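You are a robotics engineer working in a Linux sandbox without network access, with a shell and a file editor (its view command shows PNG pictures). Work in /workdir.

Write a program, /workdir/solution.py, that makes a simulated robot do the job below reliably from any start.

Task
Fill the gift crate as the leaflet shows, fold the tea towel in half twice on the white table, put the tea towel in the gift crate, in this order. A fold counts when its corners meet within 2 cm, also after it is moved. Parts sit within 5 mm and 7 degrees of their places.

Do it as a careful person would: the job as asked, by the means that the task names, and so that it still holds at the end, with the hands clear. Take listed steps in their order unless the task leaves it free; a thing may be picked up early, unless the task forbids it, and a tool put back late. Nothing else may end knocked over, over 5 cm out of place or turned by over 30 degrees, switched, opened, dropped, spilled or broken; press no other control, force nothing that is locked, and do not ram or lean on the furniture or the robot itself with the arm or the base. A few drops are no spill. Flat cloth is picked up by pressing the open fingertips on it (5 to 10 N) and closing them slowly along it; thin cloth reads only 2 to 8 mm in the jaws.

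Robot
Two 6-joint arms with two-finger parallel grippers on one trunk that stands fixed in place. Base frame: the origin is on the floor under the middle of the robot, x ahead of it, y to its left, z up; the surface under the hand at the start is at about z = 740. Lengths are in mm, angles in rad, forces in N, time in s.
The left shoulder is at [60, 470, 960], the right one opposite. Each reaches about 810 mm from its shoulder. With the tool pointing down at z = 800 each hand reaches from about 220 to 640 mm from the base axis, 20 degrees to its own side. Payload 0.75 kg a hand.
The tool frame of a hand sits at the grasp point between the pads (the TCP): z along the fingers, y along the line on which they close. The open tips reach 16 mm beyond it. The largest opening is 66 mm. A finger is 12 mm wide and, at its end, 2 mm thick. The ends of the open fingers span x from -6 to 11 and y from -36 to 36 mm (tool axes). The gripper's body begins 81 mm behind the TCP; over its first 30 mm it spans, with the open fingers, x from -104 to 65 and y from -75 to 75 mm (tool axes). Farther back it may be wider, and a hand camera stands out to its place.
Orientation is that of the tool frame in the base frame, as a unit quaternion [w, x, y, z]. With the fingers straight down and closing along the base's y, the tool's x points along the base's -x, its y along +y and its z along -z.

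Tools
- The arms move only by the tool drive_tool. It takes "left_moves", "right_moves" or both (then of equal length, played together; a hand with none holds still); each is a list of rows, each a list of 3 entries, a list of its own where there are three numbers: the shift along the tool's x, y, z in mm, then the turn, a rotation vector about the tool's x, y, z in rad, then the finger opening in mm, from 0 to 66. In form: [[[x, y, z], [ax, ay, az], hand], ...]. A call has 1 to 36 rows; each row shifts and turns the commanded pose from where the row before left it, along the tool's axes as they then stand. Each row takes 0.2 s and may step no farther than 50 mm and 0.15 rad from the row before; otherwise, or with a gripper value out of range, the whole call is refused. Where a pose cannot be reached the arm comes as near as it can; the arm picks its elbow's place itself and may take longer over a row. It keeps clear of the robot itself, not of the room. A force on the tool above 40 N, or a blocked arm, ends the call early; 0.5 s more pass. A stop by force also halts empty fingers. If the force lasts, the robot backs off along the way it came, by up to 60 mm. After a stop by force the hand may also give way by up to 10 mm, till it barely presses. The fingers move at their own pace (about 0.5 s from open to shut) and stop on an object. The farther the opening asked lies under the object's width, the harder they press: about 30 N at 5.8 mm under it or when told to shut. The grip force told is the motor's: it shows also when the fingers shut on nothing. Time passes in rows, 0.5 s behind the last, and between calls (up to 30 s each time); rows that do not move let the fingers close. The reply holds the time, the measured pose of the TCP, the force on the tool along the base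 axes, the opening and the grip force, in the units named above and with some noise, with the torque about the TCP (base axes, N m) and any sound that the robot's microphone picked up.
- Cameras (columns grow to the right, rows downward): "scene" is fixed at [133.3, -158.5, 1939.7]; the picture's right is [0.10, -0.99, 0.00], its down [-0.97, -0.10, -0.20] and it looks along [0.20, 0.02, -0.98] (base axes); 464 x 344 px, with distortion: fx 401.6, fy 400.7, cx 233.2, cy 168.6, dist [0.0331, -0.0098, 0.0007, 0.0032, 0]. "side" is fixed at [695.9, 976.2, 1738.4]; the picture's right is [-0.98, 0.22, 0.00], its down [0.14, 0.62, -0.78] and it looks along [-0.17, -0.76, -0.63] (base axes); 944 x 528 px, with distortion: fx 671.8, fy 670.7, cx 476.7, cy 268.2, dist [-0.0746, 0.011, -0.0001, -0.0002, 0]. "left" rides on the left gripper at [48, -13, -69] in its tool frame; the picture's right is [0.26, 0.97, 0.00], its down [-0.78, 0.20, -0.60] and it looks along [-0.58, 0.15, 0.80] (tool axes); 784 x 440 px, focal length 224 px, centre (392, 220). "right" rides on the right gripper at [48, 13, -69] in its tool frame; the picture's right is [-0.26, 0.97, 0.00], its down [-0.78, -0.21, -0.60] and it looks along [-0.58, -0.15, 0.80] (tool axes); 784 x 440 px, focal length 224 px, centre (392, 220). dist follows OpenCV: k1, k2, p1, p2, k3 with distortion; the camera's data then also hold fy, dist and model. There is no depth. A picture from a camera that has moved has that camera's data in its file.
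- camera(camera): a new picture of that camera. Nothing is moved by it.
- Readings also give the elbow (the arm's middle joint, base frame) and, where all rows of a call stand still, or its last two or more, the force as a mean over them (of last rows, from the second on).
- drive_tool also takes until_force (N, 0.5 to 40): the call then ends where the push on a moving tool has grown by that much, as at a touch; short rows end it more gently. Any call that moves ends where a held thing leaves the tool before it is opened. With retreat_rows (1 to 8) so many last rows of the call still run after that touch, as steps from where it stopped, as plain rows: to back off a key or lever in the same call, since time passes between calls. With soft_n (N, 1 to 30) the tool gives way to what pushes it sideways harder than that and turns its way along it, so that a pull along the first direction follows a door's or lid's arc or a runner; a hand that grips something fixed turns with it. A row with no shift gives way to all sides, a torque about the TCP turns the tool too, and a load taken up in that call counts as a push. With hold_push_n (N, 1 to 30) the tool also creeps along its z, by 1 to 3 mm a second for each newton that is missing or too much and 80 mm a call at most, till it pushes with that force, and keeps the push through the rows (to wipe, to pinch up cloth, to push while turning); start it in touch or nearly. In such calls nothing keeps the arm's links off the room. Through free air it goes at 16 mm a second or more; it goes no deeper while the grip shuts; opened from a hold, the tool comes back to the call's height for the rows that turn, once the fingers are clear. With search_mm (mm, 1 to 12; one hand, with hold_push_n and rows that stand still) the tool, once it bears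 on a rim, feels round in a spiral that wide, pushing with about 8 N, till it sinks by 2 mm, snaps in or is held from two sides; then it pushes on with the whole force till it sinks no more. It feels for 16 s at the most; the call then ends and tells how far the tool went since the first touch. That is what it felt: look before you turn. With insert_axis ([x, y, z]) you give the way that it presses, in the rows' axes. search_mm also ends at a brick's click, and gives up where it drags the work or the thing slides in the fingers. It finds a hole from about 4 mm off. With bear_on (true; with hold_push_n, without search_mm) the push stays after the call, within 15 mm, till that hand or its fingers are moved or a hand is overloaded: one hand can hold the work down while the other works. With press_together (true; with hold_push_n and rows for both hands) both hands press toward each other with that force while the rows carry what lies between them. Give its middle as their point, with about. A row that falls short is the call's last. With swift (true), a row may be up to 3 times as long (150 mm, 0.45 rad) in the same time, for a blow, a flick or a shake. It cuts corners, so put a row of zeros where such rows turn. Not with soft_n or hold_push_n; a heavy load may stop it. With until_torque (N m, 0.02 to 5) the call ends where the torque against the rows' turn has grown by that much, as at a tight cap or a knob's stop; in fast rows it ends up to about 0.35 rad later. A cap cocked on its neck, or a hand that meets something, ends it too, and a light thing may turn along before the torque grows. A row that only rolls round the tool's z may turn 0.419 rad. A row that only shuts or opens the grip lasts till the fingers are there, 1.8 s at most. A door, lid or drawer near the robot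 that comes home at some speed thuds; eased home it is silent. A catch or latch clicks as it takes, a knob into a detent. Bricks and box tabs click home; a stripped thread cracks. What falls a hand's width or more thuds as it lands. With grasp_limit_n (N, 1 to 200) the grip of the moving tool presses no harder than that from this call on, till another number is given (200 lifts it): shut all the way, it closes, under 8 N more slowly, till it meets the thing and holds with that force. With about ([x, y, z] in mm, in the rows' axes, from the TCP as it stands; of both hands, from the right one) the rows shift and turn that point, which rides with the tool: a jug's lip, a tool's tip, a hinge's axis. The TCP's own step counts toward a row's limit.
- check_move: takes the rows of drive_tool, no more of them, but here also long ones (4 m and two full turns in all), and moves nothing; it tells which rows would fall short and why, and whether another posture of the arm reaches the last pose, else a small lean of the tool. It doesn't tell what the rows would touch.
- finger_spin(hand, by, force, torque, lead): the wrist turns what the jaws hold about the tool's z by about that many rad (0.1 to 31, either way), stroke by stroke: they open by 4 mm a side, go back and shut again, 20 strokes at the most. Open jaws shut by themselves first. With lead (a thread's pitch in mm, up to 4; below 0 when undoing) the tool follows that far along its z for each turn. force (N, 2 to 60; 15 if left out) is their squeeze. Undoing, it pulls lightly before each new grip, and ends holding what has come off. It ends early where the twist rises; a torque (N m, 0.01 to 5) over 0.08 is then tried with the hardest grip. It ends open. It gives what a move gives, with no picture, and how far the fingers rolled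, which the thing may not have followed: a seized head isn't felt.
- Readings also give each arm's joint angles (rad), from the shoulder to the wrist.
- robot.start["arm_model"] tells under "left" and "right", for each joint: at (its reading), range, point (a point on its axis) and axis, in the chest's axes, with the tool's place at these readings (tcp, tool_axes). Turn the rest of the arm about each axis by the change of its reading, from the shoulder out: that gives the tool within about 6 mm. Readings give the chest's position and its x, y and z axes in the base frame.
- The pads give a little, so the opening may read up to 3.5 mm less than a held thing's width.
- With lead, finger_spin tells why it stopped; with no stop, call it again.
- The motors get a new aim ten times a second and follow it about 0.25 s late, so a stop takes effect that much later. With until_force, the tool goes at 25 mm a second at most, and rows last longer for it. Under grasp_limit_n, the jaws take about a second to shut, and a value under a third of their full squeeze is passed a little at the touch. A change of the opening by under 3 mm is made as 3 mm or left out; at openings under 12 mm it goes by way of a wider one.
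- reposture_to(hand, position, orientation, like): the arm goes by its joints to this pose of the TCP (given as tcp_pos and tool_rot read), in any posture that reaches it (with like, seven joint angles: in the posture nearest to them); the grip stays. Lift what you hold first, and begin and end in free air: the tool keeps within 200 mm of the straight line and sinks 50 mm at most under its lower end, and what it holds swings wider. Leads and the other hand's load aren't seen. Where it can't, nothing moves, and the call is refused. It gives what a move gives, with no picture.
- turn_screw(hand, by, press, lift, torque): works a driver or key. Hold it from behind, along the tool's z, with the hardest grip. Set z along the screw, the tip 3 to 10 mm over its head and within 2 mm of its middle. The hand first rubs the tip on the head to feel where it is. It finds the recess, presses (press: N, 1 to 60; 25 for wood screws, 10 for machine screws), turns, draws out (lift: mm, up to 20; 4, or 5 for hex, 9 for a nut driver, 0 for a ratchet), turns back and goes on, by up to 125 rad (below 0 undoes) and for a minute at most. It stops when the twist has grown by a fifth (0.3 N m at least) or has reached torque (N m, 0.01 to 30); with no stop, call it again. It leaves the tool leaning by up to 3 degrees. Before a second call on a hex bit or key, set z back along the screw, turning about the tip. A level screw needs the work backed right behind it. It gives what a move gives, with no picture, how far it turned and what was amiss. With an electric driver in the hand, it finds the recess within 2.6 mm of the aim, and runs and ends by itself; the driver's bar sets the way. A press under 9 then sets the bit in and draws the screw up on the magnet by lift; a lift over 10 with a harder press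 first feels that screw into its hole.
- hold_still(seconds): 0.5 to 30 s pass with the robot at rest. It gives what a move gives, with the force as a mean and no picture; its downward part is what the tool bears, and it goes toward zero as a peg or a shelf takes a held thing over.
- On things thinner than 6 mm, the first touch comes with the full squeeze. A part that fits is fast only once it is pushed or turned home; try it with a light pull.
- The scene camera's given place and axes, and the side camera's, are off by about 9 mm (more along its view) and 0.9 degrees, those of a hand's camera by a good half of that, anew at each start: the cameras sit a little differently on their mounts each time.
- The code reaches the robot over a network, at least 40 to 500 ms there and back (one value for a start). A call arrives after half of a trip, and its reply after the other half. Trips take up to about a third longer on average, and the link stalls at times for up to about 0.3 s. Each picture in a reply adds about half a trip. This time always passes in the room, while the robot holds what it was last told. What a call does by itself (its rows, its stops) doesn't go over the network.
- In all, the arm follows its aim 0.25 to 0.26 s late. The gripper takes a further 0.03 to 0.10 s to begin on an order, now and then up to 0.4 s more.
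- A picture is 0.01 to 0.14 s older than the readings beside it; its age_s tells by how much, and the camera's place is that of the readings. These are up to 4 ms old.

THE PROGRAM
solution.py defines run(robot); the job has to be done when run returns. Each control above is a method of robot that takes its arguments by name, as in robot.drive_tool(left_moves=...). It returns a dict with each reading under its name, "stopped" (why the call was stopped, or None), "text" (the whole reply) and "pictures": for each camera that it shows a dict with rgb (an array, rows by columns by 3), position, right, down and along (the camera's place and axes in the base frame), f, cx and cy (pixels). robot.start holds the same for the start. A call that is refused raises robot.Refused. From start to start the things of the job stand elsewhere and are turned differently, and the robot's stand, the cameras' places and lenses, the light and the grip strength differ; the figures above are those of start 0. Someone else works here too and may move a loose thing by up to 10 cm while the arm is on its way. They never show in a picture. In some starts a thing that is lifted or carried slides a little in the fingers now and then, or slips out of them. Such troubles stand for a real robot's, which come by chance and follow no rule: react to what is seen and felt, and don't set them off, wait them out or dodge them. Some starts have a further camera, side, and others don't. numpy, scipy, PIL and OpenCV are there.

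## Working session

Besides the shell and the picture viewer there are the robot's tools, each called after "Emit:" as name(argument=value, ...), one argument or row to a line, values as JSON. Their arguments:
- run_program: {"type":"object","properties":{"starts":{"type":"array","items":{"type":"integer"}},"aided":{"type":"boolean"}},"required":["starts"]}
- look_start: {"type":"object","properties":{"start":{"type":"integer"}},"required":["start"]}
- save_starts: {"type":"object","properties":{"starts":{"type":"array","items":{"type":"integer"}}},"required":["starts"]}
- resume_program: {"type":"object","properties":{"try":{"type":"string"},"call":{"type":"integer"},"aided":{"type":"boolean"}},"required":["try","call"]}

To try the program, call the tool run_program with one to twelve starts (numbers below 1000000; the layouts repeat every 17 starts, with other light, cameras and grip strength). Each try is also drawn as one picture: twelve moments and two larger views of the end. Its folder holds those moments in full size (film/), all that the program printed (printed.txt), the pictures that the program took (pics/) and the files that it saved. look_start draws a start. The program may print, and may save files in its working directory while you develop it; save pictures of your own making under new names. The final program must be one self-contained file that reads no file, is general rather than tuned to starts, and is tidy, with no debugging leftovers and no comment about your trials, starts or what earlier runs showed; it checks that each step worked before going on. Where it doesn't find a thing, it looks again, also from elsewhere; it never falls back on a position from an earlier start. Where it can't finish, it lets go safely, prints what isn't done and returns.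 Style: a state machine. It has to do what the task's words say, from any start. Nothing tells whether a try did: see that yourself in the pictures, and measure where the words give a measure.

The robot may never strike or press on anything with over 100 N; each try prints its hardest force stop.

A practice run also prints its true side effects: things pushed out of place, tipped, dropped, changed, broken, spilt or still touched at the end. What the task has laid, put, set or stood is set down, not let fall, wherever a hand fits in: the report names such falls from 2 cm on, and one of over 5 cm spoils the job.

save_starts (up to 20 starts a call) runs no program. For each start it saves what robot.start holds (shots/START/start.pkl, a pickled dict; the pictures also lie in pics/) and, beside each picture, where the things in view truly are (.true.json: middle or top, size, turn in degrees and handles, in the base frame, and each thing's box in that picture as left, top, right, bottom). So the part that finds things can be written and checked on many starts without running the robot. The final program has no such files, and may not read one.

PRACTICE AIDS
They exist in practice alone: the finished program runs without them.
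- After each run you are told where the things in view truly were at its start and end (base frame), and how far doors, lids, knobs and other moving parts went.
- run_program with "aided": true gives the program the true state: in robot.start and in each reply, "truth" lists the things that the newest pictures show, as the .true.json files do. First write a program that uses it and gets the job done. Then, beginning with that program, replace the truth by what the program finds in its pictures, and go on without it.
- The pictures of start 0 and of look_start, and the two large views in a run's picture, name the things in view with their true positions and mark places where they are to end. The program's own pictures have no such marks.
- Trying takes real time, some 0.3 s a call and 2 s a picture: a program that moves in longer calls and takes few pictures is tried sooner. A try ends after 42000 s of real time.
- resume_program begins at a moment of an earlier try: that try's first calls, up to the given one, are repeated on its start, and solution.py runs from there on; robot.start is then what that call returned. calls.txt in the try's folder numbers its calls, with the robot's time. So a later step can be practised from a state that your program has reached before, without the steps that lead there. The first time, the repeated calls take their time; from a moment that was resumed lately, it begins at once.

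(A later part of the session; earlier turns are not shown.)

```bash
cd /workdir && cat src/h_fill.py
```

```text
# --------------------------------------------------------------------------
# Filling the crate. Each step returns the state that follows it.
# --------------------------------------------------------------------------

State = enum.Enum("State", "SURVEY NEXT_PART FIND_PART PICK CARRY HAND_OVER SET_ASIDE PLACE CHECK_PART INSPECT_PART "
                           "RESCUE_PART MAKE_ROOM LIFT_TOWEL TAKE_DIAGONAL TAKE_EDGE SPREAD TAKE_END FIRST_FOLD "
                           "CHECK_FIRST TURN_TOWEL PEEL_CORNERS CLAMP_CORNERS SECOND_FOLD CHECK_SECOND TAKE_FOLDED STOW "
                           "CHECK_STOWED RESCUE_TOWEL RETURN_CRATE DONE")
HOPS = [(0, 0), (1, 0), (1, 180), (1, 65), (1, -115), (1, -65), (1, 115), (1.8, 0), (1.8, 180)]  # steps, degrees


class Packer:
    def __init__(self, bench):
        self.bench = bench
        self.left, self.right = bench.arms
        self.part = None

    def survey(self):
        """Find all the things, and calibrate the arms and the scene camera on them."""
        bench = self.bench
        for arm in bench.arms:
            bench.align(arm)
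        bench.park()
        above = bench.look()
        finders = {DIVIDER_IN_BLOCK: find_divider, FULL_HOLDER: find_holder, LEAFLET: find_leaflet}
        finders.update({jar: functools.partial(find_jar, jar) for jar in JARS.values()})
        for model, find in finders.items():
            fit = find(above, *WORK_AREA)
            bench.mark(model, *((above, fit) if fit else bench.search(find)))
        self.note_places(above)
        bench.locate_crate()
        bench.move(bench.aside(self.right))
        view, fit = bench.acquire(self.left, DIVIDER_IN_BLOCK, find_divider, 300)
        bench.sighted(view, bench.marks[DIVIDER_IN_BLOCK], fit)
        bench.recognise(view, FULL_HOLDER, 7, 0.03)
        bench.observe(bench.peek(self.left, fit.pose[:3, 3], 260, 0.9, 0.5), DIVIDER_IN_BLOCK)
        for yaw, lean in ((-1.6, 0.3), (-0.9, 0.0)):
            bench.go(self.left, pose((400, 80, 930), downward(yaw, lean)))
            bench.observe(bench.look(self.left), CRATE)
        self.note_places(above)
        return State.NEXT_PART

    def note_places(self, above):
        bench = self.bench
        above.T = above.placed(bench.scene.error)
        bench.edges = table_edges(above)
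        block, holder = bench.marks[DIVIDER_IN_BLOCK].pose, bench.marks[FULL_HOLDER].pose
        bench.fixtures.update({HOLDER: holder, LEAFLET: bench.marks[LEAFLET].pose, BLOCK: block})
        for part in bench.parts:
            if part.model is DIVIDER:
                part.pose = block @ IN_BLOCK
            else:
                part.pose = holder @ IN_HOLDER[part.name] if part.name in IN_HOLDER else bench.marks[part.model].pose
        heap = bench.towel_points(above, cell=7, z=TABLE + 20) - 20 * UP
        bench.heap = [(Solid(np.vstack([heap, (heap + heap.mean(0)) / 2 + 55 * UP])), pose())] if len(heap) else []
        dbg('places', *[err(p, p.pose)[:2] for p in bench.parts], vec(*bench.edges), bench.marks[LEAFLET].pose[:2, 3], heap.mean(0))  # DEV

    def next_part(self):
        part = self.part = next((part for part in self.bench.parts if not part.checked), None)
        if part is None:
            return State.MAKE_ROOM
        return State.INSPECT_PART if part.packed else State.FIND_PART if part.pose is None else State.PICK

    def find_part(self):
        """Look for a part that is not where it was: in its stand, which may have been moved, or anywhere else."""
        bench, part, tried, found = self.bench, self.part, [], []
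        bench.forget(part)
        for view, lead in ((view, lead) for view, area in bench.views(part.last) for lead in self.leads(part, view, *area)):
            if not any(lead.model is other.model and lead.model.alike(lead.pose, other.pose) for other in tried):
                tried.append(lead)
                found.append(self.confirm(part, view, lead))
                if found[-1][0] < 0.42:
                    break
        doubt, fit = cheapest(found)
        if doubt > 0.6:
            raise Trouble("it is nowhere to be seen")
        if fit.model is DIVIDER_IN_BLOCK:
            bench.fixtures[BLOCK] = standing(fit.pose)
            part.pose = bench.fixtures[BLOCK] @ IN_BLOCK
        elif HOLDER in fit.model.members:
            bench.fixtures[HOLDER] = standing(fit.pose)
            for utensil in bench.parts[bench.parts.index(part):]:
                if utensil is part or utensil.pose is not None and utensil.pose[2, 2] > 0.9:
                    utensil.pose = bench.fixtures[HOLDER] @ IN_HOLDER[utensil.name]
        else:
            part.pose = bench.resting(part.model, fit.pose)
        part.finds.append(part.pose)
        dbg('found', part.name, doubt, err(part, part.pose))  # DEV
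        return State.PICK

    def leads(self, part, view, low, high):
        """The fits within reach of what looks like the part in a view: upright, in a stand or not, and lying."""
        bench, jar = self.bench, part.model in JARS.values()
        view = bench.masked(view, models=[LEAFLET, *JARS.values()] + [CRATE] * (not jar))
        if jar:
            finders = [functools.partial(find_jar, part.model)]
        elif part.model is DIVIDER:
            finders = [find_divider, functools.partial(find_divider, model=DIVIDER)]
        else:
            finders = [functools.partial(find_holder, model=FULL_HOLDER if part.model is SPOON else DIPPER_IN_HOLDER)]
        for find in finders + [functools.partial(find_lying, part.model)]:
            fit = find(view, low, high)
            dbg('  lead', view.arm and view.arm.side, fit.merit, fit.pose[:3, 3].round(), fit.pose[:3, 2]) if fit else 0  # DEV
            if fit is not None and min(norm((fit.pose[:3, 3] - arm.shoulder)[:2]) for arm in bench.arms) < 760:
                yield fit

    def confirm(self, part, view, lead):
        """Follow up a lead with two close looks. Gives the doubt that is left, from 0 to 1, and the fit."""
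        bench, model = self.bench, lead.model
        middle = apply(lead.pose, model.middle)
        arm, rise = bench.nearest(middle), (view.eye - middle) / (view.eye - middle)[2]
        bench.move(bench.aside(bench.other(arm)))
        views = [bench.masked(bench.peek(arm, middle, 230, yaw)) for yaw in (-0.5, 0.5)]
        options = []
        for height in (0, 18, 36) if model is part.model else (0,):  # it may lie on something
            fit = Belief(shifted(lead.pose, height * rise), (7, 7, 4), (0.05, 0.05, 0.08), pose(middle + height * rise))
            for close in views + views[:1]:
                fit = model.refit(close, fit, bench.crate)
            T = fit.pose @ (pose() if model is part.model else IN_HOLDER.get(part.name, IN_BLOCK))
            merits = [part.model.refit(close, Belief(T, 1.5, 0.015), bench.crate).merit for close in views]
            failures = sum(part.model.alike(T, earlier) for earlier in part.finds)
            options.append((1 - np.mean(merits) + 0.08 * failures + height / 400, fit))
            dbg('  confirm', height, vec(*merits), failures, apply(T, part.model.middle), T[:3, 2], err(part, T))  # DEV
        return cheapest(options)

    def get_clear(self, part):
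        """Let go of all but a part that is still properly held, and rise."""
        bench = self.bench
        if part.arm is not None and not part.grip.fits(part.arm.width) and 1.2 < part.arm.width < part.grip.width:
            self.put_away(part)
        if part.arm is not None and not part.grip.fits(part.arm.width):
            part.last, part.arm = part.arm.pose @ part.in_hand, None
        elif part.pose is not None:
            part.last, part.pose = part.pose, None
        part.packed = False
        for arm in sorted(bench.arms, key=lambda arm: arm is part.arm):
            if arm is not part.arm:
                bench.squeeze(arm, max(arm.opening, arm.width + 10))
            bench.withdraw(arm, 45 * (UP if arm is part.arm else -arm.goal[:3, 2]))

    def rescue_part(self):
        """After a mishap: see where the crate stands, and go on with the part if it is still held."""
        bench, part = self.bench, self.part
        missed = part.arm is None and part.pose is not None and not part.packed
        self.get_clear(part)
        bench.follow_crate()
        if part.arm is None:
            at_home = norm(gap(part.last, bench.crate @ part.home)[:2]) < 10 and part.last[2, 2] > 0.9
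            return State.INSPECT_PART if at_home and not missed else State.FIND_PART
        bench.check_load(part)
        return State.CARRY

    def ways(self, arm, part, T, placing=False):
        return accesses(arm, part, T, self.bench.obstacles(part), self.bench.heap, placing)

    def placings(self, part):
        return self.ways(self.right, part, self.bench.crate @ part.home, True)

    def best_pick(self, part, T, placings):
        """(cost, arm, grip, turned pose) for the best way to get a part from T into the crate without setting it down."""
        direct = cheapest((pick[0] + placing[0], self.right, *pick[1:]) for pick in self.ways(self.right, part, T)
                          for placing in placings if pick[1] is placing[1])
        if direct[1] is not None or part.model in JARS.values():
            return direct
        cost, pick = handover(part, self.left, self.ways(self.left, part, T), self.right, placings)[:2]
        return direct if pick is None else (cost, self.left, *pick[1:])

    def sight(self, arm, part, belief, models):
        """What is known of the part's pose after a look with the hand's camera, to which some models are fitted in turn."""
        view, fit = self.bench.look(arm, alone=True), belief
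        for model in models:
            fit = model.refit(view, fit)
        dbg('  sight', part.name, fit.count, fit.merit, g6(fit.x), 'err', err(part, fit.pose))  # DEV
        if fit.merit < (0.4 if isinstance(belief, Belief) and part.arm is None else 0.2):
            raise Trouble("it is not where it was")
        return fit

    def close_in(self, arm, part, grip, T, shift, turn):
        """Guide the hand onto a part that is expected at T, and shut it. Gives the part's pose in the hand."""
        bench, holder = self.bench, self.bench.fixtures[HOLDER]
        belief, models = Belief(T, shift, turn, pose(apply(T, part.model.middle))), [part.model]
        if part.name in IN_HOLDER and part.model.alike(T, holder @ IN_HOLDER[part.name]):
            models.insert(0, joined((HOLDER, inv(T) @ holder), (part.model, pose())))  # this shows better how far away it is
        grip.cost += 1  # unless it works, another grip comes first next time
        oblique = side_look(arm, T @ grip.tool, bench.surroundings(arm)) if grip.width < 30 else None
        if oblique is not None:
            bench.go(arm, oblique, OPEN)
            with contextlib.suppress(Trouble):
                belief = self.sight(arm, part, belief, models)
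        bench.go(arm, backed(belief.pose @ grip.tool, 65), OPEN)
        belief = self.sight(arm, part, belief, models)
        bench.move(Path(arm).open(grip.wide).line(backed(belief.pose @ grip.tool, 28), 25))
        bench.settle(arm, tries=1)
        T = self.sight(arm, part, belief, models).pose
        bench.move(Path(arm).line(backed(T @ grip.tool, 24)).line(T @ grip.tool, 12))
        if grip.scrapes:
            bench.move(Path(arm).correct(height=False).by(np.clip(gap(arm.goal, arm.pose)[2], -2, 3) * UP + 0.5 * UP))
        else:
            bench.settle(arm, within=2.0, tries=1)
        bench.squeeze(arm, 0)
        dbg('  closed', arm.width, g6(gap(T @ grip.tool, arm.pose)))  # DEV
        if not grip.fits(arm.width) or arm.width < 0.6 * grip.width:
            raise Trouble("the fingers missed it")
        grip.cost -= 1
        held = inv(arm.pose) @ T
        return shifted(held, -EY * apply(held @ grip.tool, TIP)[1])

    def take(self, part, arm, grip, T):
        bench = self.bench
        dbg('pick', part.name, arm.side, gs(grip))  # DEV
        bench.make_way(bench.other(arm), T, 450)
        part.in_hand = self.close_in(arm, part, grip, T, vec(7, 7, 2), vec(0.015, 0.015, 0.02))
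        part.arm, part.grip, part.pose = arm, grip, None
        bench.forget(part)
        bench.move(Path(arm).by(8 * UP).line(reachable(arm, arm.goal, 48 * UP), 14))
        bench.check_load(part)

    def pick(self):
        part = self.part
        choice = self.best_pick(part, part.pose, self.placings(part))
        if choice[1] is None:
            choice = cheapest((cost, arm, grip, T) for arm in self.bench.arms
                              for cost, grip, T in self.ways(arm, part, part.pose))
        if choice[1] is None:
            raise Trouble("no hand can take it")
        self.take(part, *choice[1:])
        return State.CARRY

    def carry(self):
        """Choose how the part gets from the hand that holds it to its place."""
        part, placings = self.part, self.placings(self.part)
        if part.arm is self.right and any(placing[1] is part.grip for placing in placings):
            return State.PLACE
        if part.arm is self.left and part.model not in JARS.values():
            return State.HAND_OVER
        return State.SET_ASIDE

    def hand_over(self):
        bench, part, giver, taker = self.bench, self.part, self.left, self.right
        plan = handover(part, giver, [(0, part.grip)], taker, self.placings(part))
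        if plan[1] is None:
            return State.SET_ASIDE
        _, _, (_, grip, _), T, turn = plan
        dbg('hand over', gs(grip), plan[0], T[:3, 3], heading(T[:3, 0]), heading(turn[:3, 0]))  # DEV
        bench.make_way(taker, T, 250)
        bench.go(giver, T @ inv(part.in_hand))
        bench.check_load(part)
        held = self.close_in(taker, part, grip, giver.pose @ part.in_hand @ turn, 4.0, 0.025)
        bench.squeeze(giver, part.grip.wide)
        part.arm, part.grip, part.in_hand = taker, grip, held
        bench.move(Path(giver).line(backed(giver.goal, 50), 25))
        return State.PLACE

    def free_places(self, part, wish):
        """Poses in which the held part can be set on the table: standing ones first, and those nearest to a wish."""
        bench = self.bench
        room = bench.free_space(bench.things(part) + bench.heap)
        spots, space = FLOOR[::8, ::8].reshape(-1, 3), room[::8, ::8].ravel()
        cost = np.linalg.norm(spots - wish, axis=1) + 300 * ramp(space, 75, 30) + 1e4 * (space < 26)
        attitudes = [ROUND[:1]] * (part.model in JARS.values()) + [[turn @ part.model.lying for turn in ROUND[::3]]]
        for attitude in attitudes:
            for spot, turn in itertools.product(spots[np.argsort(cost)[:70]], attitude):
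                if at_floor(room, spot + apply(turn, part.model.points)).min() > 5:
                    T = access(part.arm, part, pose(spot) @ turn, part.grip, part.grip.wide, bench.obstacles())[1]
                    if T is not None:
                        yield T

    def put_down(self, part, T):
        bench, arm = self.bench, part.arm
< truncated lines 272-283 >
...se * UP) for rise, distance in ((0, 25), (12, 50), (20, 70))]
        path = Path(arm).line(away[0], 12)
        for T, opening in zip(away[1:], (opening, OPEN)):
            if arm.strain(T) < math.inf:
                path.open(opening).line(T)
        bench.move(path)

    def set_aside(self):
        """Put the part where it can be taken with a better grip, or by the other hand."""
        bench, part, placings = self.bench, self.part, self.placings(self.part)
        for T in self.free_places(part, vec(420, -20, TABLE)):
            if self.best_pick(part, T, placings)[1] is not None:
                dbg('set aside', T[:3, 3])  # DEV
                self.put_down(part, T)
                return State.PICK
        raise Trouble("there is no room to set it down")

    def put_away(self, part):
        """Set a held part on the nearest free place."""
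        for T in itertools.islice(self.free_places(part, at_height(part.arm.pose[:3, 3], TABLE)), 1):
            self.put_down(part, T)

    def watch(self, part):
        """Measure the held part against the crate; a thin one from the side as well, which shows best how it leans."""
        bench = self.bench
        views = [bench.look_at_crate(arm) for arm in bench.arms[part.model in JARS.values():]]
        bench.check_load(part, *(views[::-1] if part.name in IN_HOLDER else views))

    def vantage(self, point, tool):
        """A pose from which the left hand's camera sees a point under the right hand at `tool`.

        That is best from the hand's side, past all that stands there, and not along a wall of the crate.
        """
        obstacles = self.bench.obstacles() + [(hand(OPEN), shifted(tool, z * UP)) for z in (0, -50)]
        screens = [(solid, inv(T)) for solid, T in self.bench.things() + [(hand(8), shifted(tool, -20 * UP))]]

        def hidden(spot, eye):
            line = spot + np.arange(10, 220, 6)[:, None] * unit(eye - spot)
            return ramp(min(solid.distance(apply(T, line), 6) for solid, T in screens), 6, 0)

        def cost(T):
            eye = (T @ self.left.seat)[:3, 3]
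            sight = at_height(point - eye, 0)
            askew = abs(wrap(heading(sight) - heading(self.bench.crate[:3, 0]), math.pi / 2))
            return (20 * ramp(clearance(hand(OPEN), T, obstacles, 40), 40, 20) + self.left.strain(T) / 2 + norm(sight) / 100
                    + 3 * abs(unit(sight) @ toward(tool_yaw(tool))) + 2.5 * ramp(askew, 0.3, 0.08)
                    + 2 * sum(hidden(point + z * UP, eye) for z in (-5, 20)))
        return min((gaze(self.left, point, distance, yaw, lean) for distance in range(200, 460, 40)
                    for yaw in (0, -0.4, 0.4, -0.8, 0.8) for lean in (0.85, 0.6)), key=cost)

    def thread(self, arm, part, T, end):
        """Start the divider into its slots, first at one `end` and then at the other. Tells whether both are in.

        It leans, so that an edge leads, and is swept across each slot as it comes down.
        """
        def held(along, across, depths, roll):
            span = 2 * DIVIDER.high[0] * end
            R = rot((0, np.subtract(*depths) / span, np.subtract(*across) / span)) @ rot(roll * EX)
            return T @ pose((along * end, np.mean(across), part.entry - np.mean(depths)), R) @ inv(part.in_hand)

        def awkwardness(side):
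            tool = held(0, (0, 0), (0, 0), -side * 12 * DEG)
            return arm.strain(tool) + 5 * ramp(clearance(hand(6), tool, [(hand(OPEN), self.left.pose)]), 30, 10)
        side = min((1, -1), key=awkwardness)
        path = Path(arm)
        for rows, along, across, depths, roll in (
                (4, -2.5, (-4.2, -4), (-5, -22), 12), (4, -2.5, (-4.2, -4), (4.5, -16), 12),
                (11, -2.5, (3.8, -4), (10.5, -14), 12), (5, 4, (2, -4.2), (10, -8), 11),
                (5, 4, (2, -4.2), (10, 5), 11), (11, 4, (1, 4.2), (10, 11.5), 11), (4, 1.5, (0, 0), (12, 12), 0)):
            path.line(held(along, side * vec(*across), depths, -side * roll * DEG), rows=rows)
        self.bench.move(path)
        self.bench.move(Path(arm).by(min(gap(arm.pose, arm.goal)[2], 0) * UP, 2))
        self.watch(part)
        off = gap(np.eye(4), inv(T) @ arm.pose @ part.in_hand)
        dbg('  thread', end, g6(off), g6(gap(arm.goal, arm.pose)), arm.force, seat_err(part))  # DEV
        return abs(off[4]) < 2.3 * DEG and off[2] + DIVIDER.high[0] * abs(off[4]) < part.entry - 4

    def plant(self, arm, part, home):
        """Start a utensil into its socket. Where its foot meets the rim, lift it off, look again and try next to that place."""
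        def above(height):
            return shifted(bench.crate @ home, hop + (part.entry + height) * UP) @ inv(part.in_hand)
        bench = self.bench
        for steps, angle in HOPS[:1] + HOPS:
            hop = 1.7 * steps * toward(tool_yaw(arm.goal) + angle * DEG)
            for height in (6, 3):
                self.watch(part)
                bench.move(Path(arm).line(above(height), 10))
                bench.settle(arm, within=0.7)
            bench.move(Path(arm).line(above(-9), 2))
            dbg('  plant', steps, angle, g6(gap(above(0), arm.pose)), arm.force, seat_err(part))  # DEV
            if gap(above(0), arm.pose)[2] < -5:
                self.watch(part)
                dbg('  foot', gap(bench.crate @ home, arm.pose @ part.in_hand)[:3])  # DEV
                if norm(gap(bench.crate @ home, arm.pose @ part.in_hand)[:2]) < 6.5:
                    return
            bench.move(Path(arm).by(17 * UP, 5))
        raise Trouble("it does not go in")

    def sink(self, arm, part, T):
        """Lower the part to T. Where it meets an edge, lift it off and try next to that place."""
        for steps, angle in HOPS:
            seat = shifted(T, 2.7 * steps * toward(tool_yaw(arm.goal) + angle * DEG)) @ inv(part.in_hand)
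            height, stalls = gap(seat, arm.pose)[2], 0
            if steps:
                self.bench.move(Path(arm).line(shifted(arm.goal, (arm.pose - arm.goal)[2, 3] * UP + 4 * UP), 4)
                                .line(shifted(seat, (height + 4) * UP), 3))
                self.bench.settle(arm, within=0.8, tries=1)
            while height > 1.0 and stalls < 2:
                press = 5 if height > part.entry - 7 else 14
                path = Path(arm).correct(0 if stalls else 0.8, height=False)
                self.bench.move(path.line(shifted(seat, max(height - press, -2.5) * UP), press / 3))
                before, height = height, gap(seat, arm.pose)[2]
                dbg('  sink', steps, angle, g6(gap(seat, arm.pose)), arm.force)  # DEV
                stalls = stalls + 1 if height > before - 2 else 0
            if height < 8:
                return
        raise Trouble("it does not go in")

    def centre(self, arm, part, home):
        """Nudge a jar that stands in its bay to the middle of it."""
        bench = self.bench
        for _ in range(2):
            self.watch(part)
            off = at_height(gap(arm.pose @ part.in_hand, bench.crate @ home)[:3], 0)
            dbg('  centre', off, seat_err(part))  # DEV
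            if norm(off) < 1.8:
                return
            bench.move(Path(arm).by(5 * UP, 3).by(off, 2).wait(1).by(-5 * UP, 2.5))

    def place(self):
        bench, part, arm = self.bench, self.part, self.right
        cost, turned = access(arm, part, bench.crate @ part.home, part.grip, part.grip.ajar, bench.obstacles())
        if turned is None:
            return State.SET_ASIDE
        home = inv(bench.crate) @ turned
        dbg('place', part.name, cost)  # DEV

        def above(height):
            return shifted(bench.crate @ home, (part.entry + height) * UP) @ inv(part.in_hand)
        bench.go(arm, above(25))
        if part.model not in JARS.values():
            bench.go(self.left, self.vantage(turned[:3, 3] + 45 * UP, above(25)), OPEN)
        for end in (1, -1, -1, 1):
            if part.name in IN_HOLDER:
                self.plant(arm, part, home)
                break
            for height in (14, 12) if part.model is DIVIDER else (6, 3):
                self.watch(part)
                bench.move(Path(arm).line(above(height), 10))
                bench.settle(arm, within=0.8)
            if part.model is not DIVIDER or self.thread(arm, part, bench.crate @ home, end):
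                break
            bench.withdraw(arm, 32 * UP, 8)
        else:
            raise Trouble("one end has missed its slot")
        self.sink(arm, part, bench.crate @ home)
        if part.model in JARS.values():
            self.centre(arm, part, home)
        part.packed = True
        self.let_go(part, bench.crate @ home, part.grip.ajar)
        return State.CHECK_PART

    def sighting(self, part, views):
        """The doubt, from 0 to 1, and the part's pose, as these views show it in its place, or a utensil beside its socket."""
        bench, options = self.bench, []
        home, views = bench.crate @ part.home, [bench.masked(view, part) for view in views]
        for miss in [0 * UP] + [13 * toward(math.pi * (k + 0.5) / 3) for k in range(6)] * (part.name in IN_HOLDER):
            T = home @ pose(miss, rot(np.cross(miss, UP) / 130))
            fit, merits = Belief(T, 2 if miss.any() else (3, 3, 3), part.wobble, T @ pose(part.model.middle)), []
            for view in views:
                fit = part.model.refit(view, fit, bench.crate)
                merits += [fit.merit] * fit.count
                if not miss.any(): dbg('verify', part.name, view.arm.side, fit.count, fit.merit, g6(self.misfit(part, fit.pose)), 'true', seat_err(part))  # DEV
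            options.append((1 - sum(merits) / max(len(merits), 22) + 0.09 * miss.any(), fit.pose))
        if len(options) > 1: dbg('  beside', vec(*[o[0] for o in options]))  # DEV
        return cheapest(options)

    def misfit(self, part, T):
        """How the part's middle at T is shifted and turned from its place."""
        middle = pose(part.model.middle)
        return gap(np.eye(4), inv(self.bench.crate @ part.home @ middle) @ T @ middle)

    def seated(self, part, T):
        off = self.misfit(part, T)
        slack = min(3.8 + 0.6 * part.retries, 5) if part.model in JARS.values() else 6
        return norm(off[:2]) < slack and abs(off[2]) < 5 and norm(off[3:5]) < 6 * DEG

    def check_part(self):
        """See from where the hands are whether the part sits in its place."""
        bench, part = self.bench, self.part
        jar = part.model in JARS.values()
        views = [bench.look_at_crate(arm) for arm in bench.arms[jar:]]
        if not jar:
            bench.move(bench.aside(self.left))
        doubt, T = self.sighting(part, views)
        part.checked = doubt < 0.4 and self.seated(part, T)
        return State.NEXT_PART

    def inspect_part(self):
        """Look at a packed part from above. Unless it sits in its place, it is taken up again."""
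        bench, part, arm, views, sightings = self.bench, self.part, self.right, [], []
        part.packed = True
        bench.make_way(self.left, bench.crate @ part.home, 450)
        for yaw, lean in ((-0.7, 0.4), (0.7, 0.4), (0, 0.1), (-0.35, 0.65)):
            bench.go(arm, gaze(arm, (bench.crate @ part.home)[:3, 3], 230 + part.model.high[2], yaw, lean), OPEN)
            views.append(bench.look_at_crate(arm))
            if len(views) > 1:
                sightings.append(self.sighting(part, views[-3:]))
                part.checked = sightings[-1][0] < 0.52 and self.seated(part, sightings[-1][1])
                if part.checked:
                    return State.NEXT_PART
        part.last = part.pose = bench.resting(part.model, cheapest(sightings)[1])
        part.packed, part.retries = False, part.retries + 1
        dbg('NOT SEATED')  # DEV
        if part.retries > 3:
            raise Trouble("it does not sit in its place")
        return State.PICK

    def turn_spoon(self):
        """Shut the fingers on the spoon's bowl once, in case it has turned in its socket."""
        bench, arm = self.bench, self.right
        spoon = next(part for part in bench.parts if part.model is SPOON)
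        _, T, *grip = cheapest((*access(arm, spoon, bench.crate @ spoon.home, grip, 18, bench.obstacles(spoon)), grip)
                               for grip in spoon.grips if grip.width < 5)
        dbg('turn spoon', T is not None, seat_err(spoon))  # DEV
        if T is not None:
            tool = inv(bench.crate) @ T @ grip[0].tool
            bench.go(arm, backed(bench.crate @ tool, 65), OPEN)
            bench.look_at_crate(arm)
            bench.move(Path(arm).open(18).line(backed(bench.crate @ tool, 28), 25))
            bench.settle(arm, tries=1)
            bench.move(Path(arm).line(bench.crate @ tool, 10).open(0).wait(1).open(14).wait(2).line(backed(arm.goal, 25), 12))
            bench.look(arm); dbg('turned spoon', seat_err(spoon))  # DEV

    def wall_grip(self, way):
        """The best grip on a wall, in the crate's frame, to slide the crate by `way`."""
        bench, arm, options = self.bench, self.right, []
        for turn, yaw, lean in itertools.product(QUARTERS, (90, -90), (0, 15, 30)):
            point = apply(turn, (Crate.INNER + 4, 0, 30)) + 20 * abs(turn[0, 0]) * EY
            tool = turn @ Grip(apply(inv(turn), point), yaw, lean, 8).tool
            T, lead = bench.crate @ tool, (bench.crate @ turn)[:3, 0] @ unit(way)
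            if clearance(hand(26), T, bench.obstacles()) > 3:
                options.append((arm.strain(T) + arm.strain(shifted(T, way)) - 9 * abs(lead) - lead, tool))
        return cheapest(options)[1]

    def slide_crate(self, place):
        """Take the crate by a wall and slide it to a place. What it holds has to be checked again after that."""
        bench, arm = self.bench, self.right
        for _ in range(4):
            bench.follow_crate()
            way = place - bench.crate[:3, 3]
            dbg('slide', way, heading(bench.crate[:3, 0]) / DEG, LOG.truth.get('gift crate', {}).get('centre'))  # DEV
            if norm(way) < 18:
                return
            tool = self.wall_grip(way)
            if tool is None:
                break
            bench.go(arm, backed(bench.crate @ tool, 70), OPEN)
            bench.look_at_crate(arm)
            bench.move(Path(arm).open(30).line(backed(bench.crate @ tool, 28), 25))
            bench.settle(arm, tries=1)
            bench.move(Path(arm).line(bench.crate @ tool, 12).open(0).wait(1))
            held = arm.pose
            for part in bench.parts:
                part.checked = False
            try:
                if 3 < arm.width < 12:
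                    bench.move(Path(arm).by(way + 4 * unit(way) + 2 * UP, 2).by(-2 * UP, 2))  # slowly, or the jars wander
            finally:
                bench.marks[CRATE] = bench.survey.landmark(shifted(bench.crate, gap(held, arm.pose)[:3]))
                bench.move(Path(arm).open(30).wait(1).by(50 * UP, 15))
        raise Trouble("the crate does not slide")
```

```bash
cd /workdir && sed -n 1,420p src/i_towel.py
```

```text
# --------------------------------------------------------------------------
# The tea towel. It is lifted by its corners so that its own weight straightens it.
# --------------------------------------------------------------------------

TOWEL_WIDTH, TOWEL_LENGTH = 300.0, 420.0
DIAGONAL = math.hypot(TOWEL_WIDTH, TOWEL_LENGTH)
NIP = vec(8, 0, 16.5)  # where the fingertips hold cloth, in the tool frame
AJAR = 36.0  # the usual opening before a pinch
CLOTH = 1.1  # the least opening that cloth gives

Corner = collections.namedtuple("Corner", "tip inward blunt", defaults=[0.0])
# The fingers meet at `point`. One of them may stand there from the start, while the other begins
# in the direction `away` from it, and `drop` lower: on the bare table, to push several layers up.
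Pinch = collections.namedtuple("Pinch", "point yaws opening away drop thickest", defaults=[vec(0, 0, 0), 0.0, OPEN])
# Pinches of the left and the right hand, given along the two edges of a corner.
FLAT_PINCHES = Pinch(vec(21, 45, 0), [0], AJAR, -EY), Pinch(vec(45, 21, 0), [math.pi / 2], AJAR, -EX)
# Pinches of two layers by the right hand, beside the loose corners and at the fold.
PEEL_PINCH = Pinch(vec(42, 40, 0), [math.pi], 52, -EY, 1.6, 6.5)
SPINE_PINCH = Pinch(vec(40, 30, 0), [math.pi / 2], 52, -EX, 1.6, 6.5)
FOURFOLD_BITE = 48.0
SIDEWAYS = np.array([[-1.0, 0, 0], [0, 0, -1], [0, -1, 0]])  # a hand that points to the right, one finger above the other
CLAMP = vec(26, -24, 0)  # where such a hand takes a left corner by its faces
LEAD = [5.0]  # DEV


def tips(arm):
    return apply(arm.pose, NIP)


def tips_at(point, R):
    return pose(point - R @ NIP, R)


def opened(T, pinch, opening):
    """The pose of a hand at an opening, if its fingers meet at T."""
    away, point = np.sign(T[:3, 1] @ pinch.away) * T[:3, 1], apply(T, NIP)
    roll = rot(pinch.drop / max(opening, 18) * np.cross(UP, away))
    return tips_at(point + roll @ away * max(opening, 4) / 2, roll @ T[:3, :3])


def slanted(T, away):
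    """The pose from which a corner that dangles from the fingers comes down on T pointing `away`."""
    return tips_at(apply(T, NIP) + 7 * away + 8 * UP, rot(0.5 * np.cross(away, UP)) @ T[:3, :3])


def push(arm, T, force, slide):
    """How far beyond T to send a soft arm, so that it presses straight down while it slides.

    It is softer the farther it reaches, and digs in when it slides outward.
    """
    back = at_height(arm.shoulder - T[:3, 3], 0)
    depth = force * (norm(back) / 480) ** 2 * (1 + 0.5 * unit(back) @ slide / max(norm(slide), 1))
    return max(depth, 3) * (0.57 * unit(back) - UP)


def widened(pinch, extra):
    return pinch._replace(point=pinch.point + extra * (vec(1, 1, 0) - pinch.away), opening=pinch.opening + extra)


def at_corner(corner, pinch):
    yaw = heading(corner.inward) - math.pi / 4
    return pinch._replace(point=apply(level(corner.tip, yaw), pinch.point), yaws=np.add(pinch.yaws, yaw),
                          away=rot(yaw * UP) @ pinch.away)


def crossing(lines):
    """The point nearest to some lines, each given by two points, and how far the farthest passes from it."""
    across = [np.eye(3) - np.outer(unit(b - a), unit(b - a)) for a, b in lines]
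    point = np.linalg.lstsq(sum(across), sum(M @ a for M, (a, _) in zip(across, lines)), rcond=None)[0]
    return point, max(norm(M @ (point - a)) for M, (a, _) in zip(across, lines))


def corner_of(points, outward):
    """The corner of a patch that lies farthest in a direction: the tightest right angle around it."""
    tip = points[(points @ outward).argmax()]
    close = points[np.linalg.norm(points - tip, axis=1) < 60] - tip
    wedges = []
    for angle in heading(-close.mean(0)) + np.linspace(-0.5, 0.5, 41):
        normals = np.array([toward(angle - math.pi / 4), toward(angle + math.pi / 4)])
        apex = (close @ normals.T).max(0) @ normals
        wedges.append((norm(apex) + 5 * norm(toward(angle) + unit(close.mean(0))), apex, -toward(angle)))
    _, apex, inward = cheapest(wedges)
    return Corner(at_height(tip + apex * min(1, 6 / (norm(apex) + 1e-6)), TABLE), inward, norm(apex))


def squared(left, right):
    """The two corners of an edge, each pointing as that edge demands."""
    along = unit(left.tip - right.tip)
    across = np.cross(along, UP) * np.sign(left.inward[0] + right.inward[0])
    return [corner._replace(inward=unit(across - side * along)) for corner, side in ((left, 1), (right, -1))]


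def edge(middle, width, facing=1):
    """The left and right corner of an edge that faces the robot, or with `facing` -1 away from it."""
    return [Corner(middle + side * width / 2 * EY, unit((facing, -side, 0))) for side in (1, -1)]


def lie_flat(corners):
    """Whether the corners of a short edge are sharp and as far apart as they should be."""
    return abs(norm(corners[0].tip - corners[1].tip) - TOWEL_WIDTH) < 22 and max(corner.blunt for corner in corners) < 19


def glide(paths, goals, step):
    """Extend paths in step with each other: the fingertips go straight while the wrists turn evenly."""
    rows = math.ceil(max(norm(gap(path.end, goals[path.arm]) * (1, 1, 1, 150, 150, 150)) for path in paths) / step + 0.01)
    return [path.glide(goals[path.arm], NIP, rows) for path in paths]


class Hands:
    """The two hands as they deal with cloth."""

    def __init__(self, bench):
        self.bench = bench
        self.left, self.right = bench.arms
        self.yaws = {}  # for each hand that holds the towel, how it is turned

    def obstacles(self):
        return [(ROOM, pose(-20 * UP)), (STAND, pose())] + self.bench.things()

    def hold_poses(self, arm, point, yaw, before, steady=None):
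        """(cost, pose) for the ways to hold the fingertips at a point, if need be with a `steady` lean."""
        way = heading(point - arm.shoulder)
        for lean, to, turn in itertools.product(np.arange(0, 1.45, 0.12), (way, way - 0.5, way + 0.5, yaw), (0, -0.4, 0.4)):
            T = tips_at(point, downward(yaw + turn, lean, to))
            tilt = abs(lean - 0.35) if steady is None else 8 * norm(T[:3, 2] - downward(yaw, steady)[:, 2])
            yield arm.strain(T) + tilt + 5 * abs(turn) + 2 * norm(gap(before, T)[3:]), T

    def pinch_poses(self, arm, pinch):
        """(cost, pose) for the ways to have the fingertips meet on the table, best at one of the pinch's yaws."""
        layers = max(pinch.drop, 0)
        for yaw, turn, lean in itertools.product(pinch.yaws, np.arange(-3, 4) * 0.2, np.arange(-0.36, 1, 0.12)):
            T = tips_at(pinch.point + (2 + layers / 2 + max(3 * lean, -9 * lean)) * UP, downward(yaw + turn, lean))
            above = shifted(opened(T, pinch, pinch.opening), 50 * UP)
            yield arm.strain(T) + arm.strain(above) / 3 + abs(lean - 0.4) + (layers + 3 * (lean < 0.1)) * abs(lean - 0.12) + 8 * turn ** 2, T

    def wedged(self, frame, point, opening=0.0, roll=0.0):
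        """The pose of a hand that points into a frame from the left, as flat as it can, with its lower fingertip at a point."""
        for pitch in np.arange(0.3, 1, 0.015):
            R = frame[:3, :3] @ rot(pitch * EX) @ SIDEWAYS @ rot(-roll * UP)
            T = pose(apply(frame, point) - R @ (TIP - np.sign(R[2, 1]) * opening / 2 * EY), R)
            if apply(T, PALM)[:, 2].min() > TABLE + 9 and clearance(hand(opening), T, self.bench.things(), 16) > 15:
                dbg('  wedged', np.round(point), round(pitch, 2), self.left.strain(T))  # DEV
                return T
        raise Trouble("the hand cannot get there")

    def choose(self, offers, before=None, opening=AJAR):
        """One pose from each arm's offers: the cheapest that keep clear of the room and of the other hand.

        The hands also keep clear of each other on their way from the poses `before`.
        """
        shape = hand(opening)
        obstacles = self.obstacles() + [(shape, shifted(arm.pose, -sink * UP))
                                        for arm in self.bench.arms if arm not in offers for sink in (0, 30, 60)]
        ranked = [sorted((option for option in offer if option[0] < math.inf), key=lambda option: option[0])
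                  for offer in offers.values()]
        clear = [itertools.islice((option for option in options if clearance(shape, option[1], obstacles, 13) > 12), 40)
                 for options in ranked]

        def apart(poses, share=0.0):
            first, *others = [nudged(T, share * gap(T, earlier)) for T, earlier in zip(poses, before or poses)]
            return clearance(shape, first, [(shape, T) for T in others])
        for choice in sorted(itertools.product(*clear), key=lambda choice: sum(cost for cost, _ in choice)):
            poses = [T for _, T in choice]
            if apart(poses) > 24 and min(apart(poses, 0.35), apart(poses, 0.65)) > 12:
                return dict(zip(offers, poses))
        raise Trouble("the hands cannot get there")

    def play(self, *paths):
        """Cloth that shifts in the fingers may stop a call, so go on for as long as they still feel it."""
        for _ in range(8):
            stopped = self.bench.run(*paths)
            if any(arm.width < CLOTH for arm in self.yaws):
                raise Trouble("it has left the fingers")
            if not stopped:
                return
            if "left the tool" not in stopped:
                break
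        raise Trouble(stopped)

    def draw(self, *stops, step=28.0, rest=0, steady=None):
        """Take the hands that hold the towel through stops, each a point for every such hand, the left first."""
        paths = [Path(arm) for arm in self.bench.arms if arm in self.yaws]
        for points in stops:
            begins = [apply(path.end, NIP) for path in paths]
            turns = [wrap(self.yaws[path.arm] + path.arm.outward * 0.7) - wrap(tool_yaw(path.end) + path.arm.outward * 0.7)
                     for path in paths]
            legs = math.ceil(max(*map(norm, np.subtract(points, begins) / 150), *map(abs, turns)) + 0.01)
            for left in np.linspace(1, 0, legs + 1)[1:]:
                offers = {path.arm: self.hold_poses(path.arm, point + left * (begin - point),
                                                    self.yaws[path.arm] - left * turn, path.end, steady)
                          for path, point, begin, turn in zip(paths, points, begins, turns)}
                glide(paths, self.choose(offers, [path.end for path in paths]), step)
        self.play(*(path.wait(rest) for path in paths))
        dbg('  drew', [path.arm.width for path in paths], *[tips(path.arm).round() for path in paths], '|', *own())  # DEV

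    def aim(self, pinches):
        """For each arm, the pose at which its fingers meet in a pinch."""
        goals = self.choose({arm: self.pinch_poses(arm, pinch) for arm, pinch in pinches.items()})
        dbg('  aim', *[(arm.side, apply(T, NIP).round(), round(tool_yaw(T) / DEG), round(math.acos(-T[2, 2]) / DEG)) for arm, T in goals.items()])  # DEV
        return goals

    def hover(self, poses, height=20.0, step=16.0):
        self.play(*glide([Path(arm) for arm in poses], {arm: shifted(T, height * UP) for arm, T in poses.items()}, step))

    def pressing(self, steps, force, approaches=None):
        """Come close to the cloth. Gives paths that press the fingertips on it and go through (pose, opening) steps."""
        self.hover({arm: stops[0][0] for arm, stops in steps.items()} | (approaches or {}))
        self.bench.settle(*steps, tries=1)
        paths = []
        for arm, stops in steps.items():
            poses = [T for T, _ in stops]
            pushes = [push(arm, T, force, slide) for T, slide in zip(poses, np.gradient([apply(T, NIP) for T in poses], axis=0))]
            paths.append(Path(arm).line(poses[0], 5).by(pushes[0], 5))
            for i, (T, opening) in enumerate(stops[1:], 1):
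                paths[-1].open(opening).add(shifted(T, pushes[i] - i / len(stops) * UP))
        return paths

    def pinch(self, pinches, force=9.0, lift=30 * UP):
        """Pinch the cloth up. The hands that catch it are noted in `yaws`."""
        goals = self.aim(pinches)
        steps = {}
        for arm, pinch in pinches.items():
            lead = -LEAD[0] * (pinch.drop > 0) * pinch.away  # the bare table holds the outer finger back
            steps[arm] = [(shifted(opened(goals[arm], pinch, opening), lead * (1 - opening / pinch.opening)), opening)
                          for opening in (*np.arange(pinch.opening, 13, -4), 0)]
        for arm, ((T, opening), *_) in reversed(steps.items()):
            self.bench.go(arm, shifted(T, 55 * UP), opening)
        paths = self.pressing(steps, force)
        with contextlib.suppress(Trouble):  # thick cloth may push back too hard
            self.play(*paths)
        dbg('  pressed', *[(arm.width, arm.grasp, (tips(arm) - apply(T, NIP)).round(), round(arm.force[2])) for arm, T in goals.items()], *own())  # DEV
        # Fingers that the table has held back shut fully only on a new order.
        self.play(*(Path(arm).open(0).line(T, 10).open(4).wait(1).open(0).wait(1) for arm, T in goals.items()))
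        for roll in (0.3, -0.3, 0.45):  # a crease that stands across the jaws props them open until it is tipped over
            propped = {arm: T for arm, T in goals.items() if arm.width > pinches[arm].thickest}
            if propped: [self.bench.look(arm) for arm in propped]; dbg('  propped', roll, [arm.width for arm in goals])  # DEV
            self.play(*(Path(arm).open(arm.width + 10).wait(1).line(tips_at(apply(T, NIP) + UP, T[:3, :3] @ rot(roll * EX)), 20)
                        .open(0).wait(1).line(T, 20) for arm, T in propped.items()))
        self.play(*(Path(arm).by(lift, 10) for arm in goals))
        self.yaws.update({arm: tool_yaw(T) for arm, T in goals.items() if arm.width > CLOTH})
        [self.bench.look(arm) for arm in goals]; dbg('  lifted', [arm.width for arm in goals], *own())  # DEV

    def unpinch(self, pinches, dangling=False):
        """Set the cloth down and open the fingers: the inner one holds it, the outer one brushes the pinch flat."""
        goals = {arm: shifted(T, UP) for arm, T in self.aim(pinches).items()}
        approaches = {arm: slanted(T, pinches[arm].away) for arm, T in goals.items() if dangling}
        paths = self.pressing({arm: [(opened(goals[arm], pinch._replace(drop=-1), opening), opening)
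                                     for opening in (0, *np.arange(14, pinch.opening + 4, 5))]
                               for arm, pinch in pinches.items()}, 3.0,
                              {arm: T for arm, T in approaches.items() if arm.strain(shifted(T, 20 * UP)) < math.inf})
        self.yaws = {}
        self.play(*paths)
        [self.bench.look(arm) for arm in goals]; dbg('  opened', *[g6(gap(arm.goal, arm.pose)) for arm in goals], *own(), gaps())  # DEV
        self.play(*(Path(arm).by(24 * UP, 8).by(-50 * arm.goal[:3, 2], 25) for arm in goals))
        [self.bench.look(arm) for arm in goals]  # DEV

    def release(self, *arms):
        self.yaws = {arm: yaw for arm, yaw in self.yaws.items() if arm not in arms}
        away = {arm: unit(UP - 2 * arm.goal[:3, 2]) for arm in arms}
        self.play(*(Path(arm).open(AJAR).wait(1).by(24 * away[arm], 8).by(45 * away[arm], 25) for arm in arms))

    def pat(self, walks):
        """Chase the slack out of the cloth: each hand presses its shut fingertips on some points in turn."""
        paths = []
        for arm, points in walks.items():
            poses = [tips_at(point + 4 * UP, arm.goal[:3, :3]) for point in points]
            paths.append(Path(arm).open(0).wait(2).line(pose(at_height(poses[0][:3, 3], arm.goal[2, 3]), arm.goal[:3, :3]), rows=4))
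            paths[-1].line(shifted(poses[0], 10 * UP), rows=4)
            for T in poses:
                paths[-1].add(shifted(T, 10 * UP)).add(shifted(T, push(arm, T, 4, 0 * UP))).wait(1).add(shifted(T, 12 * UP))
        self.play(*(path.by(45 * UP, 15) for path in paths))
        [self.bench.look(arm) for arm in walks]; dbg('  patted', *[arm.width for arm in walks], *own(), stack())  # DEV

    def shove(self, places, spots):
        """Slide the flat towel through some places, with each hand's fingertips pressed on a spot of it."""
        track = places[:1]
        for place in places[1:]:
            begin, way = track[-1], gap(track[-1], place)
            rows = math.ceil(norm(way * (1, 1, 1, 0, 0, 130)) / 11)
            track += [nudged(begin, way * (i + 1) / rows) for i in range(rows)]

        def touching(arm, place, spot, yaw):
            point = apply(place, spot)
            reach = at_height(point - arm.shoulder, 0)
            lean = (0.12 + 0.75 * ramp(norm(reach), 470, 730)) * unit(reach) - 0.3 * ramp(point[0], 310, 240) * EX
            return tips_at(point, downward(heading(place[:3, 0]) + yaw, norm(lean), heading(lean)))

        def tours(arm, spot):
            for yaw in np.arange(16) * math.pi / 8:
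                poses = [touching(arm, place, spot, yaw) for place in track]
                strain = max(map(arm.strain, poses))
                if strain < math.inf and all(clearance(hand(0), T, self.obstacles()) > 14 for T in poses):
                    yield strain, poses
        for (_, left), (_, right) in sorted(itertools.product(*map(tours, self.bench.arms, spots)),
                                            key=lambda pair: pair[0][0] + pair[1][0]):
            if all(clearance(hand(0), A, [(hand(0), B)]) > 24 for A, B in zip(left, right)):
                break
        else:
            raise Trouble("the hands cannot get there")
        steps = {self.left: [(T, 0) for T in left], self.right: [(T, 0) for T in right]}
        dbg('  shove', *[max(arm.strain(T) for T, _ in steps[arm]) for arm in steps], min(clearance(hand(0), A, [(hand(0), B)], 60) for (A, _), (B, _) in zip(*steps.values())))  # DEV
        for arm, stops in steps.items():
            self.bench.go(arm, shifted(stops[0][0], 55 * UP), 0)
        self.play(*(path.line(steps[path.arm][-1][0], 10).by(50 * UP, 12) for path in self.pressing(steps, 4.0)))
        dbg('SHOVED', *own(), stack())  # DEV

    def stretch(self, most):
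        """Move the hands apart until the cloth holds them back, or are `most` apart. Gives the length between them."""
        def apart(poses):
            return apply(poses[0], NIP) - apply(poses[1], NIP)
        lags = []
        while True:
            told = apart([arm.goal for arm in self.bench.arms])
            span = norm(apart([arm.pose for arm in self.bench.arms]))
            lags.append(norm(told) - span)
            if norm(told) > most - 5 or lags[-1] > min(lags) + 10:
                dbg('  stretch', span, np.round(lags), self.left.force, self.right.force, *own())  # DEV
                return span
            more = min(22, most - norm(told)) / 2
            self.play(*(Path(arm).by(arm.outward * more * unit(told)) for arm in self.bench.arms))

    def facing(self, arm, point, distance, aside, lean):
        """A pose with the fingertips some way before a point in the air, about `aside` from the arm's own way."""
        offers = []
        for turn, more in itertools.product((0, -0.2, 0.2, -0.4, 0.4), (0, -0.15, 0.15, -0.3, 0.3)):
            way = heading(point - arm.shoulder) - arm.outward * aside + turn
            T = tips_at(point - distance * toward(way), downward(way, lean + more))
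            offers.append((arm.strain(T) + 5 * abs(turn) + 5 * abs(more), T))
        return self.choose({arm: offers})[arm]

    def lowest_in(self, arm, guess):
        """The eye of a hand's camera, and the point beside a guess in whose line the towel's lowest corner hangs, or None."""
        view = self.bench.look(arm)
        rows, columns = np.nonzero(self.bench.towel_pixels(view))
        points = view.on_plane(np.c_[columns, rows], guess, at_height(guess - view.eye, 0))
        points = points[np.linalg.norm((points - guess)[:, :2], axis=1) < 150]
        if len(points) < 100:
            return None
        return view.eye, points[np.linalg.norm(points - points[points[:, 2].argmin()], axis=1) < 32].mean(0)

    def catch(self, holder, taker):
        """Take the lowest corner of the hanging towel, found from three sides. Tells whether that worked; None if it is too high."""
        bench, sights = self.bench, []
        point = at_height(tips(holder), TABLE + 170)
        for distance, rise, aside, lean in ((170, -20, 0, 0.8), (120, -50, -0.55, 0.8), (120, -50, 0.55, 0.8), (60, -8, 0.55, 1.2)):
            bench.go(taker, self.facing(taker, point + rise * UP, distance, aside, lean), OPEN)
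            sights.append(self.lowest_in(taker, point))
            if sights[-1] is None:
                return None if len(sights) == 1 else False
            point, miss = crossing(sights[-3:]) if len(sights) > 1 else (sights[0][1], 0)
            if norm((point - tips(holder))[:2]) > 150 or point[2] < TABLE + 60:
                return False
            if len(sights) == 1 and point[2] > TABLE + 260:
                return None
        dbg('  lowest', point.round(), miss, 'true', (min(own(), key=lambda c: c[2]) - point).round())  # DEV
        T = backed(tips_at(point, taker.goal[:3, :3]), -12)
        if miss > 15 or taker.strain(T) == math.inf:
            return False
        self.play(Path(taker).line(T, 15))
        bench.settle(taker, within=3, tries=1)
        self.play(Path(taker).open(0).wait(1))
        bench.look(taker); dbg('  caught', taker.width, *own())  # DEV
        if taker.width < CLOTH:
            self.play(Path(taker).open(OPEN).line(backed(T, 80), 30))
            return False
        self.yaws[taker] = tool_yaw(T)
        return True


class Folder(Hands):
    def __init__(self, bench):
        super().__init__(bench)
        self.site = None  # the middle of the line on which the corners are to lie, along the table's near edge
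        self.swaps = self.flips = self.hangs = 0  # how often it has changed hands, changed ends and been hung up again
        self.peels = 0  # how often the corners of the folded towel have been lifted
        self.span = None  # the length of cloth between the hands
        self.corners = None  # the two near corners of the towel where it lies, the left first
        self.pinches = {}  # for each hand that has pinched a flat corner, how
        self.clamp = None  # where the left fingertips are, seen from the corners that they hold by their faces
        self.leading = None  # the way from the folded towel's middle to the edge that is held

    def abreast(self, x, y, height, apart=None):
        return [self.site + (x, y + side * (apart or self.span) / 2, height) for side in (1, -1)]

    def farthest(self, x, y):
        """How far, up to x, both hands can go beyond the site."""
        x = min(x, 580 - self.site[0])
        while max(norm((point - arm.shoulder)[:2]) for arm, point in zip(self.bench.arms, self.abreast(x, y, 0))) > 700:
            x -= 10
        return x

    def patch(self, view):
        points = self.bench.towel_points(view)
        if len(points) < 300:
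            raise Trouble("the towel is not to be seen")
        return points

    def corner_in(self, view, expected, reach=110.0):
        """The corner that a view shows near an expected one, and whether all around its tip is in sight."""
        points = self.bench.towel_points(view, near(pose(expected.tip), reach + 12), 1.0)
        if len(points) < 300:
            return expected, False
        found = corner_of(points, -expected.inward)
        around = found.tip + [6 * toward(angle) for angle in range(6)]
        clear = view.shows(around).all() and abs(found.tip - expected.tip).max() < reach
        blur = 1.3 * norm(found.tip - view.eye) / view.focal[0]
        found = found._replace(tip=found.tip + blur * found.inward)
        dbg('  corner', view.arm and view.arm.side, clear, found.tip[:2].round(), round(heading(found.inward) / DEG), round(found.blunt), 'true', (min(own(), key=lambda c: norm(c - found.tip)) - found.tip).round())  # DEV
        return found, clear

    def find_corner(self, arm, corner, reach=110.0):
        """Look closely for the corner that is expected to lie like this one."""
        seen = corner
        for distance in (200, 300, 220):
            view = self.bench.peek(arm, seen.tip, distance, lean=0.2)
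            seen, clear = self.corner_in(view, Corner(seen.tip, corner.inward), reach)
            if clear:
                return seen
```

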